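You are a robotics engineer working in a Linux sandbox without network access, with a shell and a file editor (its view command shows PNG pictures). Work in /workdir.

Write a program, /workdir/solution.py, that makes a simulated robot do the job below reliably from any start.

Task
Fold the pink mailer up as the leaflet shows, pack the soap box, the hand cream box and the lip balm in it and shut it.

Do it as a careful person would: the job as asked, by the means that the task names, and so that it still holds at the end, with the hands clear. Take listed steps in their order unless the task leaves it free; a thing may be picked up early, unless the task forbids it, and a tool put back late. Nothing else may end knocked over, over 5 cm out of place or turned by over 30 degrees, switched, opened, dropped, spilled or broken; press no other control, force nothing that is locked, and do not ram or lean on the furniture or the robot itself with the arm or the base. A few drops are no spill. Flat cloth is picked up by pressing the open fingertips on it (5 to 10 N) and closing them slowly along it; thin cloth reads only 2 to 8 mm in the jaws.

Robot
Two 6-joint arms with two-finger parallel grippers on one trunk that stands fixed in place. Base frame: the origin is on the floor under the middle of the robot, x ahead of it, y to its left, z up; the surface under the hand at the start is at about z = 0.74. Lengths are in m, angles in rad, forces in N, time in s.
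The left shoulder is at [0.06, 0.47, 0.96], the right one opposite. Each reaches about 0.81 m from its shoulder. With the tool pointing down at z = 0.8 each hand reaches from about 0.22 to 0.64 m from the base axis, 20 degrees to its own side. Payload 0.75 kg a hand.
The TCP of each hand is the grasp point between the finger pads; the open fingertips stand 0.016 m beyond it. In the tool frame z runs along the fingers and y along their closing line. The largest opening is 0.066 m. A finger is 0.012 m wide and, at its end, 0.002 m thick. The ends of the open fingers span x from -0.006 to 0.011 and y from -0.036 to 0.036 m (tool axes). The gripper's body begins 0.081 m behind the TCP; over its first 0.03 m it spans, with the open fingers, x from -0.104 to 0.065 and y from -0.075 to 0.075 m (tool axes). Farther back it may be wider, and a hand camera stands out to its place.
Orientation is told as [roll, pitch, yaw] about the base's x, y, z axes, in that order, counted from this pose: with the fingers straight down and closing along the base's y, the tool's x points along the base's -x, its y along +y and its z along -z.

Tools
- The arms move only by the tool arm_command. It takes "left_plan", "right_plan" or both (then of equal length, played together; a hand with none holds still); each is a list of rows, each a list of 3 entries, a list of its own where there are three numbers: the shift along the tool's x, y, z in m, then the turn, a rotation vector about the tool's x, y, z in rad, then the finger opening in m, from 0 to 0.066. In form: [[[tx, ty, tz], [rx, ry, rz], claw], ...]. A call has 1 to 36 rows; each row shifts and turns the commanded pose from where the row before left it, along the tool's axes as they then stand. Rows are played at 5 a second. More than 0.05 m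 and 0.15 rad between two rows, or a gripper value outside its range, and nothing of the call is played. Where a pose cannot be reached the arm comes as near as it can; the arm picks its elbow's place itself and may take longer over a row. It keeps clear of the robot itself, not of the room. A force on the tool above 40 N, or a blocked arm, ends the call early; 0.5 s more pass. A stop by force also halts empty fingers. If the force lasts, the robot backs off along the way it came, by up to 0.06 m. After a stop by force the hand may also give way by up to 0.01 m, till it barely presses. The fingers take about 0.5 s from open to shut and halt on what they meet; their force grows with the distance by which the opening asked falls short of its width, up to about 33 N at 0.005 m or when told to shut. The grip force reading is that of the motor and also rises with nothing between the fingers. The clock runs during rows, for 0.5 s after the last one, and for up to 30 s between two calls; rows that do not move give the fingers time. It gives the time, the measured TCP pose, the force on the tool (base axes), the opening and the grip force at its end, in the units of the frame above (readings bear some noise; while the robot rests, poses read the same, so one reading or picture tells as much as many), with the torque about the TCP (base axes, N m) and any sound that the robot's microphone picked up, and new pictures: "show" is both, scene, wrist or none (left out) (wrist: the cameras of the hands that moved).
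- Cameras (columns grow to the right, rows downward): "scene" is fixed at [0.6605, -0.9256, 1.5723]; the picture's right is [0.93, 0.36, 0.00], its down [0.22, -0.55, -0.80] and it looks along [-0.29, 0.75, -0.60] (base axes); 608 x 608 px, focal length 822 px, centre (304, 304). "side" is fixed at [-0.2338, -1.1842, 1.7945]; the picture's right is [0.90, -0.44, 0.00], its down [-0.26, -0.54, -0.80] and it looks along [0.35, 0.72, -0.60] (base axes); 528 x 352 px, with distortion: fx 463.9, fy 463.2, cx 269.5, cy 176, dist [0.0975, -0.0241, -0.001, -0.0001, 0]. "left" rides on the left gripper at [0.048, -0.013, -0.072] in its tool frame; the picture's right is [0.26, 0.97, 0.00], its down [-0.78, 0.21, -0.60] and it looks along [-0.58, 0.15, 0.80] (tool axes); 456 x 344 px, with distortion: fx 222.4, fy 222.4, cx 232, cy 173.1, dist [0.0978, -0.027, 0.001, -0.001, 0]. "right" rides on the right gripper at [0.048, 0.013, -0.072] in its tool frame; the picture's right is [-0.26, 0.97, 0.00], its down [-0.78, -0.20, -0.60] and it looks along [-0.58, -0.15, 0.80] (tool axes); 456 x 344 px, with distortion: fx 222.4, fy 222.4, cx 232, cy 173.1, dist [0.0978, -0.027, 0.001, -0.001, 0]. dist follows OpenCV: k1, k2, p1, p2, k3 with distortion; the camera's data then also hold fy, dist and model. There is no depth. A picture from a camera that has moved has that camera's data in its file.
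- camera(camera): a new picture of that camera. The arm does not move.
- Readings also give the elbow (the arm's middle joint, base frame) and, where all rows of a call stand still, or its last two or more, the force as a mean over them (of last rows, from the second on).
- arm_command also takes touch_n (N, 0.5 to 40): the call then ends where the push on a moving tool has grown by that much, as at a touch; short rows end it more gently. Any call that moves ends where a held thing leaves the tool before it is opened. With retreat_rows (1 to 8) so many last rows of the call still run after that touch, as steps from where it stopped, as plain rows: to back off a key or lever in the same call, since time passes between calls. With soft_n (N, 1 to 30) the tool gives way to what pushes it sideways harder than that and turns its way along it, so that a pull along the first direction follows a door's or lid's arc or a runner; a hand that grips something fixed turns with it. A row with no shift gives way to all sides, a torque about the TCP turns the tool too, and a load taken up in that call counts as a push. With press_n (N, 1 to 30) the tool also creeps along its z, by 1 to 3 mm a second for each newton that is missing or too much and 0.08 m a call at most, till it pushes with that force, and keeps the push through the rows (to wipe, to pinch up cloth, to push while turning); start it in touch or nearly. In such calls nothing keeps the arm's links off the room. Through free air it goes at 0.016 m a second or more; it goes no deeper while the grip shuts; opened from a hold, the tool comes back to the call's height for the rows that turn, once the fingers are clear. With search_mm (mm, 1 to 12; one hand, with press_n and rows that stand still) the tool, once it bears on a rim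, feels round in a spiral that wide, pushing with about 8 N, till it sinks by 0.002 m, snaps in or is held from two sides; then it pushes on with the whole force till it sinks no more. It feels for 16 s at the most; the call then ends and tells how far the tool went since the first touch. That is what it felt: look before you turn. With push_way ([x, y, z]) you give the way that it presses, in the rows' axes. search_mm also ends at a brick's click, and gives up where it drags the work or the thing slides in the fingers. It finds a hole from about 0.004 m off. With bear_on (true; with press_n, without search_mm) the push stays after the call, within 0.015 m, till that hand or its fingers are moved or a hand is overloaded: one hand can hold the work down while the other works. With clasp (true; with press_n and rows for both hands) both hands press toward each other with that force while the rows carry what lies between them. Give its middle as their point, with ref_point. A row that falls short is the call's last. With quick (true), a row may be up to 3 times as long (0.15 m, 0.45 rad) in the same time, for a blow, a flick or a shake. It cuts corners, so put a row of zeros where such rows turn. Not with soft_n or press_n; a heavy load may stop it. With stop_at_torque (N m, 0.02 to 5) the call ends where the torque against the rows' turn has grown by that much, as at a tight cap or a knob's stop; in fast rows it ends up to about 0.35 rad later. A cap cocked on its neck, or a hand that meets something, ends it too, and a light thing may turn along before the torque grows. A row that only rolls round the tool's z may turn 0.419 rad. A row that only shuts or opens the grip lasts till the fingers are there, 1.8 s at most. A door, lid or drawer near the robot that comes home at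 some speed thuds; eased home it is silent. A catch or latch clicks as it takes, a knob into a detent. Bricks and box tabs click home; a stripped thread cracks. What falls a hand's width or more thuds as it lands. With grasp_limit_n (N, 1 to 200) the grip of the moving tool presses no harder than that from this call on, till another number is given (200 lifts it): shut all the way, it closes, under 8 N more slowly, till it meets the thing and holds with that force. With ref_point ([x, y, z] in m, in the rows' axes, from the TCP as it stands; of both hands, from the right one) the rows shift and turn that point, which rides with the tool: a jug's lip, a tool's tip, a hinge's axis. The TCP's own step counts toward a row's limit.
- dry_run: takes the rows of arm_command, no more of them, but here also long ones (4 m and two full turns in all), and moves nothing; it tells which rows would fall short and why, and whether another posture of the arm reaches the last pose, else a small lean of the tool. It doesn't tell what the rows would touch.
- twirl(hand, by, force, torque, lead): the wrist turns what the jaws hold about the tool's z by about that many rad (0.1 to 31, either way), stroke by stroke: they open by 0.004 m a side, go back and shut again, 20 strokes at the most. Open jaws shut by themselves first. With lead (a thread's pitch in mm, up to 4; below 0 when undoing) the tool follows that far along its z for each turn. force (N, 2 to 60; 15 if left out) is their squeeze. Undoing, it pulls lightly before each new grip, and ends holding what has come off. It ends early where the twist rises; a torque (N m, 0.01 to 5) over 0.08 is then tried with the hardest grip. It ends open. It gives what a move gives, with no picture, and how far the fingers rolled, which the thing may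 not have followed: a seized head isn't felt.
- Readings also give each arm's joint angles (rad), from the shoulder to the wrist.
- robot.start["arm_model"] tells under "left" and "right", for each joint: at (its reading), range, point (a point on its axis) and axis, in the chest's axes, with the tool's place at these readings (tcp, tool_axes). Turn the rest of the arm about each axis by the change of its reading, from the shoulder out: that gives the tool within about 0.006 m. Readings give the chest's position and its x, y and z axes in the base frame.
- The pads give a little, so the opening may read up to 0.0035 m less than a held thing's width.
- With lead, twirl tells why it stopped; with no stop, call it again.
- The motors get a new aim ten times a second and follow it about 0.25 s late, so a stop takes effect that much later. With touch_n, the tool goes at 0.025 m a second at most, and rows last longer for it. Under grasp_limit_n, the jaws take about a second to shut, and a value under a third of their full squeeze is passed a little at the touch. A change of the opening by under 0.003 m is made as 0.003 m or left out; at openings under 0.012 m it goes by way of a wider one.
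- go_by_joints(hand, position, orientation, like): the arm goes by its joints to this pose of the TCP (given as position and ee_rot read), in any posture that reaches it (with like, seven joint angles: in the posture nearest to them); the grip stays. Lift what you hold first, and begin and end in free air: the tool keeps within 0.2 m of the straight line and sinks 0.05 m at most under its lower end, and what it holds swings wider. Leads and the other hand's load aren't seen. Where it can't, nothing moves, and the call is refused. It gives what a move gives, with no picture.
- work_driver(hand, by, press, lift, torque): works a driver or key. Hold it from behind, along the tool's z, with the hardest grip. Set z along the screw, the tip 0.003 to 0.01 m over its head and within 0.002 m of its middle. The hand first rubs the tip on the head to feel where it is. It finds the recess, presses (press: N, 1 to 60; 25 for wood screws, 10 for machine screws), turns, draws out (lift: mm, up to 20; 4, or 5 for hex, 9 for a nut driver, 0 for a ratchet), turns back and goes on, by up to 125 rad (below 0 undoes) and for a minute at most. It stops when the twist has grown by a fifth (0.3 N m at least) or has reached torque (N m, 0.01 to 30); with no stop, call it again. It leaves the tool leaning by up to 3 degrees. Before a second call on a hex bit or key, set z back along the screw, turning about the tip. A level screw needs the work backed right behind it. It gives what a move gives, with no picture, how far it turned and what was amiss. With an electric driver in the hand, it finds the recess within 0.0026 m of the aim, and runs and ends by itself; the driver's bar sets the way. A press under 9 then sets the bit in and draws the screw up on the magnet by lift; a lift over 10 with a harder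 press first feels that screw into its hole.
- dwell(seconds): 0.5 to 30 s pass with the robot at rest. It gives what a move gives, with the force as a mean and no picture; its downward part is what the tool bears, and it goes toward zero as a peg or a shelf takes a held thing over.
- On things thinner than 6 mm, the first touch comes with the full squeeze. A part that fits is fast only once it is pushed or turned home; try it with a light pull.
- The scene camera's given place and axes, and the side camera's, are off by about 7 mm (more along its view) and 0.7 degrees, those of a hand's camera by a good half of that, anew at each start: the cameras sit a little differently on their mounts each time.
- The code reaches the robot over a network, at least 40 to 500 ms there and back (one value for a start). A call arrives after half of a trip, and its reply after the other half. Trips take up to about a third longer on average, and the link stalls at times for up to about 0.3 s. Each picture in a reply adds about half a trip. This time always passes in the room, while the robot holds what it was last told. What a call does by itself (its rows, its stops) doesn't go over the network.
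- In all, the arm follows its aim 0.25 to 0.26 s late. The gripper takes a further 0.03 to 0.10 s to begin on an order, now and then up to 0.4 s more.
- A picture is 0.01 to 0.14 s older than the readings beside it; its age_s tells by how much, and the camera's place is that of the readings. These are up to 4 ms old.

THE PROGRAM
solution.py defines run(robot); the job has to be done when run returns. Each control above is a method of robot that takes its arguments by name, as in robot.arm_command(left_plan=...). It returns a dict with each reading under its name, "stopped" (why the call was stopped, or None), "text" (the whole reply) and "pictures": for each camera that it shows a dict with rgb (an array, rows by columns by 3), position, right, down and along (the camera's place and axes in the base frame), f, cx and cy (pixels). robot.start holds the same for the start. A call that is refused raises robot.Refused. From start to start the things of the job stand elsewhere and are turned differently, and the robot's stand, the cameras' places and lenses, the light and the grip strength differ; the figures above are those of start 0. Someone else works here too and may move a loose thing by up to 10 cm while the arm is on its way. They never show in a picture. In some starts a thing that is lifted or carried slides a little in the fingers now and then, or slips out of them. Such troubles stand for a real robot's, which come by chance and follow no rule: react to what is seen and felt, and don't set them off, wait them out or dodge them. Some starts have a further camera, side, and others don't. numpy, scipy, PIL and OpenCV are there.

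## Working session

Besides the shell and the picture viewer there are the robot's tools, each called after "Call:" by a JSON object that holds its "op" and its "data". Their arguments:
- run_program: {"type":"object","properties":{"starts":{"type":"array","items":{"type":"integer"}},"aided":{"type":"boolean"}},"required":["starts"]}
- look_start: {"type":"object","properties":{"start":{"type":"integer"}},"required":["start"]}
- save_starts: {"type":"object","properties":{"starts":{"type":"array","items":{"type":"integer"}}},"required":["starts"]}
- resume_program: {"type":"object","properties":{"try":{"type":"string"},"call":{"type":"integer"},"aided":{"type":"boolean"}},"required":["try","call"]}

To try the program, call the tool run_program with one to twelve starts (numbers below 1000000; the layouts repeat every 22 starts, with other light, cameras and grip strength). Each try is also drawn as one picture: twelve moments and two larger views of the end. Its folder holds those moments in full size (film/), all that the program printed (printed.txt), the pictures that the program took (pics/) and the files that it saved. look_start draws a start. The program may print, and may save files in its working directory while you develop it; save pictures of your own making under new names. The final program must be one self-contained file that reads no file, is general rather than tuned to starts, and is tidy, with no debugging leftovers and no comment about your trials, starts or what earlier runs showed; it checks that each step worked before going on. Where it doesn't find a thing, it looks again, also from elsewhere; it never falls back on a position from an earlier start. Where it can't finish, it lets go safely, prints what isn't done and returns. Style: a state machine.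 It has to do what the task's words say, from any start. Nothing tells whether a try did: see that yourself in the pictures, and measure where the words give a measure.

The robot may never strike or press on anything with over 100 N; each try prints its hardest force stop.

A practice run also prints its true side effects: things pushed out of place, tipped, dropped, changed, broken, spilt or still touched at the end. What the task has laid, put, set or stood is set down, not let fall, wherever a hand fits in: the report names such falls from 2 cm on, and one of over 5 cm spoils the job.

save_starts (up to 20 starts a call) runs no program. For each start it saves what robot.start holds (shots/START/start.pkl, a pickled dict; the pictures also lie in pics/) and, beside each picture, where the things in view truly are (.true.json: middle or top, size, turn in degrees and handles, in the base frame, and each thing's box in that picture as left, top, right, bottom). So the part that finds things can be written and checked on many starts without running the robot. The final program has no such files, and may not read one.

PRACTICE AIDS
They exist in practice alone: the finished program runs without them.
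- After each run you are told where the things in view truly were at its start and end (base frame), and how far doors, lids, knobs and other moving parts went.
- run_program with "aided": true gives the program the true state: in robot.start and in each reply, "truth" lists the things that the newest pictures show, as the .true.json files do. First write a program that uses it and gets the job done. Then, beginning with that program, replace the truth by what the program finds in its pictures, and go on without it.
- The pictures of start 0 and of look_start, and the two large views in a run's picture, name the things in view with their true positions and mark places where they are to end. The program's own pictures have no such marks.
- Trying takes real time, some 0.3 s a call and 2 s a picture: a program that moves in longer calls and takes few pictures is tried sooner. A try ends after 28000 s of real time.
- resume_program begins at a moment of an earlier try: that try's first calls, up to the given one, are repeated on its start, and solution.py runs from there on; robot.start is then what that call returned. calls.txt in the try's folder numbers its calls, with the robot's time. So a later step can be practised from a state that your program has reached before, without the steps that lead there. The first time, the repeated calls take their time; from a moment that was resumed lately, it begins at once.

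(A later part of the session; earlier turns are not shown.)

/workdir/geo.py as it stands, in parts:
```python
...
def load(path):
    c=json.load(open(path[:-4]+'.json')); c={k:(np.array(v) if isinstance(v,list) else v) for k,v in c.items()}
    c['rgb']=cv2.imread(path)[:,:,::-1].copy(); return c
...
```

View /workdir/v/a.png

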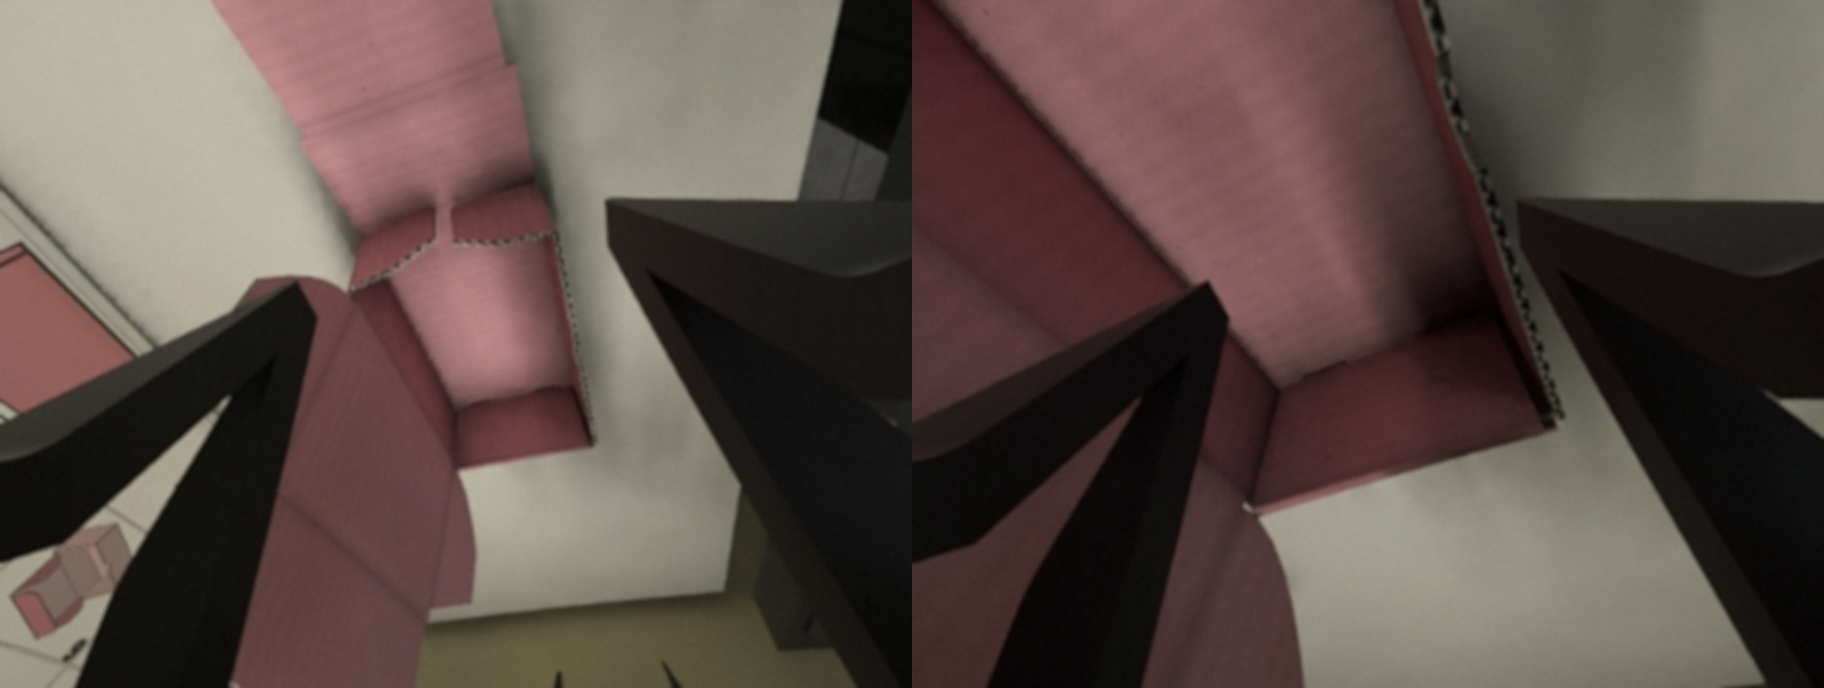

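```bash
cd /workdir && python - <<'E'
import pickle,glob,sys,numpy as np
import lib
for f in sorted(glob.glob('runs/06[5-9]*/views_*.pkl'))+sorted(glob.glob('runs/05[45]*/views_*.pkl')):
    try: T=pickle.load(open(f,'rb'))[2]
    except Exception as e: print(f,str(e)[:50]); continue
    s=''
    for h in 'left','right':
        a=[T.get(f'pink mailer {h} {n}',{}).get('now',np.nan) for n in('outer wall','wall top','inner wall')]
        s+=f'{a} x={-(7*np.sin(np.radians(a[1]))+63*np.sin(np.radians(180-a[1]-a[2]))):.2f} '
    print(f[5:],s,T.get('pink mailer back wall',{}).get('now'))
E
for r in 054 055 061 062 063 064; do echo == $r; grep -h " roll \|click" runs/$r*/log.txt | sed 's/   */ /g; s/\[ /[/g' | awk '{ for(i=1;i<=NF;i++) if($i=="roll" && $(i+1)<160) next; print }' | cut -c1-125; done
```

```text
065_start9/views_326.pkl [nan, -0.1, 0.1] x=0.01 [13.7, 6.2, 1.0] x=-8.65  68.8
065_start9/views_372.pkl [89.6, 87.2, 92.1] x=-7.76 [13.8, 6.2, 1.0] x=-8.65  None
065_start9/views_385.pkl [89.6, 87.2, 92.1] x=-7.76 [nan, nan, 1.0] x=nan  91.2
065_start9/views_431.pkl [89.6, 88.5, 90.9] x=-7.66 [89.6, 88.9, 90.5] x=-7.66  None
066_start9/views_463.pkl [nan, 88.5, 90.9] x=-7.66 [89.6, 88.9, 90.5] x=-7.66  89.7
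066_start9/views_491.pkl [89.6, 88.5, 90.9] x=-7.66 [nan, 88.9, 90.5] x=-7.66  89.7
066_start9/views_517.pkl [89.6, 88.5, 90.9] x=-7.66 [89.6, 88.9, 90.5] x=-7.66  89.7
067_start9/views_532.pkl [89.6, 88.5, 90.9] x=-7.66 [89.6, 88.9, 90.5] x=-7.66  None
067_start9/views_557.pkl [89.6, 88.5, 90.9] x=-7.66 [89.5, 88.9, 90.5] x=-7.66  91.2
067_start9/views_566.pkl [89.5, 88.5, nan] x=nan [89.5, 88.9, 90.5] x=-7.66  91.1
067_start9/views_583.pkl [89.6, 88.4, 90.9] x=-7.77 [89.6, 88.9, 90.4] x=-7.77  91.1
068_start9/views_532.pkl [89.6, 88.5, 90.9] x=-7.66 [89.6, 88.9, 90.5] x=-7.66  89.7
068_start9/views_557.pkl [89.6, 88.5, 90.9] x=-7.66 [89.5, 88.9, 90.5] x=-7.66  90.9
068_start9/views_566.pkl [89.6, 88.5, nan] x=nan [89.5, 88.9, 90.5] x=-7.66  90.9
068_start9/views_583.pkl [nan, 88.4, nan] x=nan [89.6, 88.9, 90.5] x=-7.66  90.9
069_start9/views_617.pkl [89.6, 88.4, 90.9] x=-7.77 [89.6, 88.9, 90.5] x=-7.66  90.9
055_start9/views_337.pkl [89.6, 81.3, 98.0] x=-7.69 [nan, 0.5, 0.2] x=-0.83  None
== 054
314 low [89.1 93.6 68.9 85.9 91.1] roll 162.5 gap 27.5 grip 4.3 F [-2.9 4.1 4.4] tip [-4.8 95.3 13.4]
317 shut [90. 70.8 109.3 85.9 91.1] roll 180.1 gap 8.9 grip 9.9 F [-0.9 -1.5 1.9] tip [-3.9 91.9 14.4]
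 #318 ! heard: click, click
320 slid [89.7 81.1 99.2 86.2 91.1] roll 180.3 gap 8.9 grip 18.9 F [0.3 -0.5 25. ] tip [-3.1 92.5 7.9]
324 open [89.6 81.3 98. 87.9 91.1] roll 179.3 gap 15.7 grip 0.0 F [-0.9 0.4 -0.1] tip [-2.5 91.5 7.9]
== 055
325 left [89.6 81.3 98. nan 91.1] roll 179.3 gap 19.7 grip 0.1 F [1. -1.1 -1. ] tip [-3. 94.8 80. ]
329 R off [0.5 nan nan 88. 91. ] roll nan gap 30.0 grip 0.0 F [1. 2.2 -0.5] tip [-9. -96.2 109.4]
343 15 [89.5 87.3 92.1 88. 91. ] roll 179.4 gap 0.0 grip 16.6 F [4.3 -0.8 14.9] tip [-0.9 93.5 68.5]
346 28 [89.6 95. 85.4 88. 91. ] roll 180.4 gap 0.0 grip 16.3 F [2. -1.7 29.3] tip [-1.3 93.6 68.2]
349 off [89.6 95. 85.4 88. 91. ] roll 180.4 gap 0.0 grip 16.0 F [-0.8 -0.1 -1.4] tip [-1.9 95.2 105.3]
== 061
359 shut [90. 69.5 110.6 nan nan] roll 180.1 gap 8.6 grip 20.0 F [0.1 -1.6 2.6] tip [2. 93. 16.1]
362 slid [90. 70.3 109.8 nan 91.4] roll 180.1 gap 8.9 grip 19.9 F [-0.9 0.8 24.8] tip [2.8 93.2 9.4]
417 shut [89.9 72.2 108. nan nan] roll 180.2 gap 8.4 grip 21.4 F [2. 6. 0.] tip [-3.6 -90.5 11.1]
420 slid [89.9 73.7 106.5 nan nan] roll 180.2 gap 8.9 grip 20.8 F [-2.6 -1.1 25.9] tip [-3.5 -89.4 10.1]
424 pressed [89.7 73.8 105.3 nan nan] roll 179.1 gap 20.5 grip 0.1 F [1.3 2.6 -0.9] tip [-45. -96. 82.]
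== 062
354 low [90.4 73.9 86.1 88.3 nan] roll 160.0 gap 28.9 grip 1.1 F [-0.9 3.6 3.6] tip [2.1 98.1 15.7]
357 f4 [89.9 73. 98.9 88.3 nan] roll 171.9 gap 17.3 grip 2.7 F [1.6 -5.2 0.6] tip [0.1 90.4 13. ]
360 f7 [89.5 71. 103.3 88.3 nan] roll 174.3 gap 15.1 grip 6.1 F [1.8 -3.6 0.3] tip [0.4 91.4 13.3]
363 f9 [90. 69.4 110.7 88.3 nan] roll 180.1 gap 10.3 grip 6.9 F [1.1 -2.1 -0.8] tip [1. 94.1 12.2]
366 wait [90. 69.3 110.7 88.3 nan] roll 180.0 gap 8.9 grip 8.7 F [0.3 -3.2 -0.9] tip [0.4 95. 12.4]
369 slid [90. 69.3 110.7 88.3 nan] roll 180.0 gap 9.2 grip 8.9 F [-4.2 2.8 26.2] tip [0.4 95.4 4.2]
== 063
358 g12 [89.7 69.7 106.3 nan nan] roll 176.0 gap 12.7 grip 4.3 F [0.9 -4.1 -0.2] tip [0.8 92.3 16.2]
361 slid [89.8 69.5 107.5 nan nan] roll 177.0 gap 12.7 grip 3.3 F [0.8 -3.9 4.4] tip [0.2 91.9 8.4]
365 g10.5 [90. 68.3 111.1 nan nan] roll 179.4 gap 10.5 grip 1.1 F [-0.3 -2.6 -2.6] tip [2. 93.2 16.2]
368 slid [90. 68.1 111.8 nan nan] roll 179.9 gap 10.8 grip 0.9 F [-0.4 -4.7 3.2] tip [-0.4 94.2 6. ]
372 g9.7 [90. 67.7 111.7 nan nan] roll 179.4 gap 10.0 grip 0.5 F [-0.6 -1.8 0.4] tip [2. 93.4 15.9]
375 slid [90.1 67.7 112.2 nan nan] roll 179.9 gap 10.5 grip 1.6 F [1.1 -3.8 2.7] tip [0.2 94.9 6.1]
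379 g9.0 [90.1 67.3 112.4 nan nan] roll 179.7 gap 10.0 grip 0.9 F [0.5 -1.7 -1.5] tip [2.1 94.3 14.3]
382 slid [90.1 67.6 112.3 nan nan] roll 179.9 gap 8.4 grip 21.3 F [-3.1 0.6 15.3] tip [3.1 95.1 12.4]
386 g8.3 [90.1 67.6 112.4 nan nan] roll 180.0 gap 8.6 grip 11.4 F [0.1 -1.8 -1. ] tip [3. 94.9 15.8]
389 slid [90.1 67.7 112.2 nan nan] roll 179.9 gap 8.9 grip 11.9 F [-3. 1.1 13.6] tip [2.8 94.9 13.2]
== 064
```

```bash
cd /workdir && cat src/c_vision.py | sed -n 1,235p
```

```text
# ---------------------------------------------------------------- pictures

class View:
    """A picture with its camera, and maps of its colours that do not depend on the light."""

    def __init__(self, picture):
        self.rgb = np.asarray(picture['rgb'])
        axes = np.array([picture['right'], picture['down'], picture['along']], float).T
        self.given = self.pose = np.array(picture['position'], float), Rotation.from_matrix(axes).as_matrix()
        self.focal = vec(picture['f'], picture.get('fy', picture['f']))
        self.centre = vec(picture['cx'], picture['cy'])
        self.dist = np.array(picture.get('dist', np.zeros(5)), float)
        smooth = cv2.GaussianBlur(self.rgb.astype(np.float32), (0, 0), 0.7)
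        logs = np.log(smooth + 6)
        self.bright = smooth.max(axis=2) / np.percentile(smooth.max(axis=2), 90)
        magenta = logs[..., 0] + logs[..., 2] - 2 * logs[..., 1]
        warm = logs[..., 0] - logs[..., 2]
        grey = (self.bright > 0.55) & (np.abs(magenta) < 0.2) & (np.abs(warm) < 0.4)
        if grey.sum() > 500:
            magenta, warm = magenta - np.median(magenta[grey]), warm - np.median(warm[grey])
        self.dark = (self.bright < 0.3) & ((magenta < 0.45) | (self.bright < 0.12))
        pink = (magenta > 0.2) & (magenta < 0.55) & (warm > 0.05) & (warm < 0.35)
        self.bare = (self.bright > 0.45) & (pink | (np.abs(magenta) < 0.12) & (np.abs(warm) < 0.15))
        solid = cv2.morphologyEx(np.uint8(~self.bare), cv2.MORPH_OPEN, np.ones((3, 3)))
        regions = cv2.connectedComponents(np.pad(solid, 1, constant_values=1))[1]
        self.surroundings = cv2.dilate(np.uint8(regions == regions[0, 0]), np.ones((3, 3)))[1:-1, 1:-1] > 0
        self.marks = {'soap box': magenta < -0.2, 'hand cream box': warm - np.abs(magenta) / 2 > 0.35, 'lip balm': magenta > 0.72}
        self.tints = {name: np.clip(tint, 0, 1) for name, tint in (
            ('mailer', magenta / 0.38), ('soap box', -magenta / 0.36),
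            ('hand cream box', (warm - np.abs(magenta) / 2) / 0.55), ('lip balm', (magenta + 3 * np.minimum(warm, 0)) / 0.3))}

    def project(self, points, pose=None):
        position, axes = pose or self.pose
        q = (points - position) @ axes
        depth = np.maximum(q[..., 2], 1e-3)
        x, y = q[..., 0] / depth, q[..., 1] / depth
        k1, k2, p1, p2, k3 = self.dist
        r2 = np.minimum(x * x + y * y, 2.5)
        gain = 1 + r2 * (k1 + r2 * (k2 + r2 * k3))
        lens = np.stack([x * gain + (2 * p1 * x * y + p2 * (r2 + 2 * x * x)) * (r2 < 2.5),
                         y * gain + (2 * p2 * x * y + p1 * (r2 + 2 * y * y)) * (r2 < 2.5)], -1)
        return np.clip(lens * self.focal + self.centre, -2e4, 2e4)

    def inside(self, pixels, margin=0):
        rows, cols = self.dark.shape
        return ((pixels[..., 0] >= margin) & (pixels[..., 0] <= cols - 1 - margin)
                & (pixels[..., 1] >= margin) & (pixels[..., 1] <= rows - 1 - margin))

    def normals(self, points, ways, pose):
        """Pixels of points on lines, and the lines' normals in the picture."""
        pixels = self.project(points, pose)
        along = self.project(points + 0.001 * ways, pose) - pixels
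        return pixels, along[:, ::-1] * [1, -1] / (np.linalg.norm(along, axis=1, keepdims=True) + 1e-9)

    def silhouette(self, plates, pose=None, scale=1):
        position, axes = pose or self.pose
        mask = np.zeros(np.multiply(self.dark.shape, scale), np.uint8)
        for plate, R, t in plates:
            sides = np.roll(plate.outline, -1, axis=0) - plate.outline
            dense = (plate.outline[:, None] + sides[:, None] * np.linspace(0, 1, 8, endpoint=False)[:, None])
            for layer in np.linspace(-1, 1, 3 + round(plate.half[2] / 0.0006) // 4 * 4):
                points = (dense.reshape(-1, 3) + layer * plate.half) @ R.T + t
                points = points[(points - position) @ axes[:, 2] > 0.01]
                if len(points) > 2:
                    pixels = (self.project(points, pose) + 0.5) * scale - 0.5
                    cv2.fillPoly(mask, [np.round(pixels * 8).astype(np.int32)], 1, shift=3)
        return mask


def sample(image, pixels):
    grid = np.asarray(pixels, np.float32)
    flat = grid.reshape(-1, grid.shape[-2], 2)
    values = cv2.remap(np.asarray(image, np.float32), flat, None, cv2.INTER_LINEAR, borderMode=cv2.BORDER_REPLICATE)
    return values.reshape(grid.shape[:-1])


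def nudged(pose, change):
    return pose[0] + change[:3], turn(change[3:6]) @ pose[1]


def find_steps(view, tint, blind, pixels, normals, reach):
    """Along each normal, the nearest place where the tint falls away. Gives which were found, and their pixels."""
    steps = np.arange(-reach - 4, reach + 4.1)
    line = pixels[:, None] + steps[:, None] * normals[:, None]
    values, hidden = sample(tint, line), (sample(blind, line) > 0.5) | ~view.inside(line)

    def mean(profile, shifts):
        return sum(profile[:, 4 + k:len(steps) - 4 + k] for k in shifts) / len(shifts)

    drop = mean(values, (-3, -2, -1)) - mean(values, (1, 2, 3))
    usable = (mean(hidden * 1.0, (-4, -3, 3, 4)) == 0) & (drop > 0.45)
    score = np.where(usable, drop - 0.3 * np.abs(steps[4:-4]) / max(reach, 6), -1)
    best, rows = score.argmax(1), np.arange(len(pixels))
    window = values[rows[:, None], best[:, None] + np.arange(1, 8)]
    high, low = window[:, :2].mean(1), window[:, -2:].mean(1)
    share = np.clip((window - low[:, None]) / np.maximum(high - low, 0.2)[:, None], 0, 1)
    return score[rows, best] > 0, pixels + (steps[best + 4] + share.sum(1) - 3.5)[:, None] * normals


def robust_step(residuals, p, sigmas, reach):
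    """One Gauss-Newton step on residuals in pixels, with Gaussian priors about zero.

    Gives the new parameters, their covariance and the number of residuals that agree with them.
    """
    r = residuals(p)
    jacobian = np.stack([(residuals(p + step * 0.01) - r) / 0.01 for step in np.diag(sigmas)], 1)
    move = np.zeros(len(p))
    for scale in (reach / 2, reach / 3, reach / 4, reach / 5):
        weights = 0.3 / (1 + ((r + jacobian @ move) / max(scale, 0.8)) ** 2) ** 2 / max(scale, 1)
        normal = jacobian.T @ (jacobian * weights[:, None]) + np.eye(len(p))
        move = -np.linalg.solve(normal, jacobian.T @ (weights * r) + p / sigmas)
    agree = int((np.abs(r + jacobian @ move) < 1.5).sum())
    return p + move * sigmas, np.linalg.inv(normal) * np.outer(sigmas, sigmas), agree


def match_outline(view, thing, pose, reach):
    """Pairs the silhouette of a thing with the picture's edges.

    Gives the indices of the rim points, their outward normals, the pixels found and the number of points in sight.
    """
    plates, points = thing.plates(), rim_points(thing)
    pixels, normals = view.normals(points, np.vstack([plate.ways @ R.T for plate, R, _ in plates]), pose)
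    across = pixels[:, None] + vec(-3, -1, 1, 3)[:, None] * normals[:, None]
    cover = sample(view.silhouette(plates, pose, 2), (across + 0.5) * 2 - 0.5) > 0.5
    outward = cover[:, :2].all(1) & ~cover[:, 2:].any(1)
    inward = cover[:, 2:].all(1) & ~cover[:, :2].any(1)
    normals[inward] *= -1
    index = np.flatnonzero((outward | inward) & view.inside(pixels, 4) & ((points - pose[0]) @ pose[1][:, 2] > 0.02))
    if len(index) == 0:
        return index, normals[index], pixels[index], 0
    found, edges = find_steps(view, view.tints[thing.name], view.dark, pixels[index], normals[index], reach)
    in_sight = int((sample(view.dark, across[index]) < 0.5).all(1).sum())
    return index[found], normals[index][found], edges[found], in_sight


class Fit(NamedTuple):
    values: np.ndarray
    covariance: np.ndarray
    agree: int      # points of the silhouette that lie on an edge
    share: float    # their share of those in sight


def refine(views, state_of, sigmas, reaches=(24, 16, 10, 6, 4, 3)):
    """Fits parameters so that a thing's silhouette meets the pictures'.

    state_of(parameters) gives the thing and one camera pose for each view.
    """
    sigmas = np.asarray(sigmas, float)
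    fit = Fit(np.zeros(len(sigmas)), np.diag(sigmas ** 2), 0, 0.0)
    for reach in reaches:
        thing, poses = state_of(fit.values)
        matches = [match_outline(view, thing, pose, reach) for view, pose in zip(views, poses)]

        def residuals(p):
            model, cameras = state_of(p)
            points = rim_points(model)
            return np.concatenate([((view.project(points[index], pose) - edges) * normals).sum(1)
                                   for view, pose, (index, normals, edges, _) in zip(views, cameras, matches)])

        if sum(len(match[0]) for match in matches) >= 8:
            values, covariance, agree = robust_step(residuals, fit.values, sigmas, reach)
            fit = Fit(values, covariance, agree, agree / max(sum(match[3] for match in matches), 1))
    return fit


def overlap(views, thing):
    """How well a thing's silhouette covers its colour in the views, and nothing else."""
    return sum(((2 * view.tints[thing.name] - 1) * ~view.dark)[view.silhouette(thing.plates()) > 0].sum() for view in views)


def fit_mount(views):
    """How a hand camera sits off its given pose (tool frame), from the outline of the fingertips; None if unseen."""
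    lines = (((18.6, 8.8, -20), (11.5, -1.4, 11), 14), ((7, 0, 16), (1.2, 0, 16), 6), ((-1.3, 0, 13), (-6.9, 0, -20), 14))
    ways = np.vstack([[-s * unit(np.subtract(b, a) * vec(1, s, 1))] * n for s in (1, -1) for a, b, n in lines])
    finger = np.vstack([np.linspace(a, b, n) for a, b, n in lines]) / 1000

    def outline(view, p):
        play = p[6:].reshape(-1, 2)[views.index(view)]
        points = [(finger + vec(0, view.gap / 2 + shift, 0)) * (1, s, 1) for s, shift in zip((1, -1), play)]
        return view.normals(np.vstack(points), ways, nudged(view.in_tool, p))

    sigmas = np.r_[0.003, 0.003, 0.004, 0.007, 0.007, 0.007, [0.0007] * 2 * len(views)]
    values, agree = np.zeros(len(sigmas)), 0
    for reach in (24, 18, 12, 8, 5, 3):
        lines_seen = [outline(view, values) for view in views]
        steps = [find_steps(view, np.clip((0.6 - view.bright) / 0.45, 0, 1), view.bright < 0, *line, reach)
                 for view, line in zip(views, lines_seen)]

        def residuals(p):
            return np.concatenate([((outline(view, p)[0] - edges) * normals).sum(1)[found]
                                   for view, (_, normals), (found, edges) in zip(views, lines_seen, steps)])

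        values, _, agree = robust_step(residuals, values, sigmas, reach)
    log('   mount', round(agree / len(ways) / len(views), 2), values[:6] * [1e3, 1e3, 1e3, 57, 57, 57], values[6:] * 1e3)
    return values[:6] if agree > 0.4 * len(ways) * len(views) else None


def search_table(views, lying, yaws, cell, hidden=()):
    """Likely places of a flat thing, the best first: where its top covers its colour in the views, with none around.

    lying(x, y, yaw) makes the thing.
    """
    plate, _, centre = lying(0, 0, 0).plates()[0]
    x, y = np.meshgrid(np.arange(0.0, 0.8, cell), np.arange(-0.6, 0.6, cell), indexing='ij')
    grid = np.stack([x, y, np.full_like(x, centre[2] + plate.half[2])], -1)
    votes, voters = np.zeros_like(x), np.zeros_like(x)
    for view in views:
        pixels, tint = view.project(grid), view.tints[lying(0, 0, 0).name]
        blind = view.dark | view.surroundings & (tint < 0.8) | cv2.dilate(view.silhouette(hidden), np.ones((5, 5))).astype(bool)
        in_sight = view.inside(pixels) * (1 - sample(blind, pixels))
        votes += (2 * sample(tint, pixels) - 1) * in_sight
        voters += in_sight
    reach = int(np.linalg.norm(rim_points(lying(0, 0, 0))[:, :2], axis=1).max() / cell) + 7
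    evidence = np.pad(votes / np.maximum(voters, 1), reach).astype(np.float32)
    best, best_yaw = np.full_like(x, -1), np.zeros_like(x)
    for yaw in yaws:
        shape = np.zeros((2 * reach + 1, 2 * reach + 1), np.uint8)
        for plate, R, t in lying(0, 0, yaw).plates():
            cv2.fillPoly(shape, [np.round((plate.outline @ R.T + t)[:, 1::-1] / cell + reach).astype(np.int32)], 1)
        around = cv2.dilate(shape, np.ones((13, 13))) - shape
        inner = cv2.matchTemplate(evidence, (shape / shape.sum()).astype(np.float32), cv2.TM_CCORR)
        outer = cv2.matchTemplate(np.maximum(evidence, 0), (around / around.sum()).astype(np.float32), cv2.TM_CCORR)
        best_yaw[inner - outer > best] = yaw
        best = np.maximum(best, inner - outer)
    best[np.hypot(x - SHOULDER[0], np.abs(y) - SHOULDER[1]) > 0.73] = -1
    while best.max() > 0.1:
        peak = np.unravel_index(best.argmax(), best.shape)
        log('   peak', round(best[peak], 2))
        yield lying(x[peak], y[peak], best_yaw[peak])
        best[np.hypot(x - x[peak], y - y[peak]) < 0.05] = -1


def search_blank(views):
    return next(search_table(views, Mailer, range(-180, 180, 3), 0.005), None)
```

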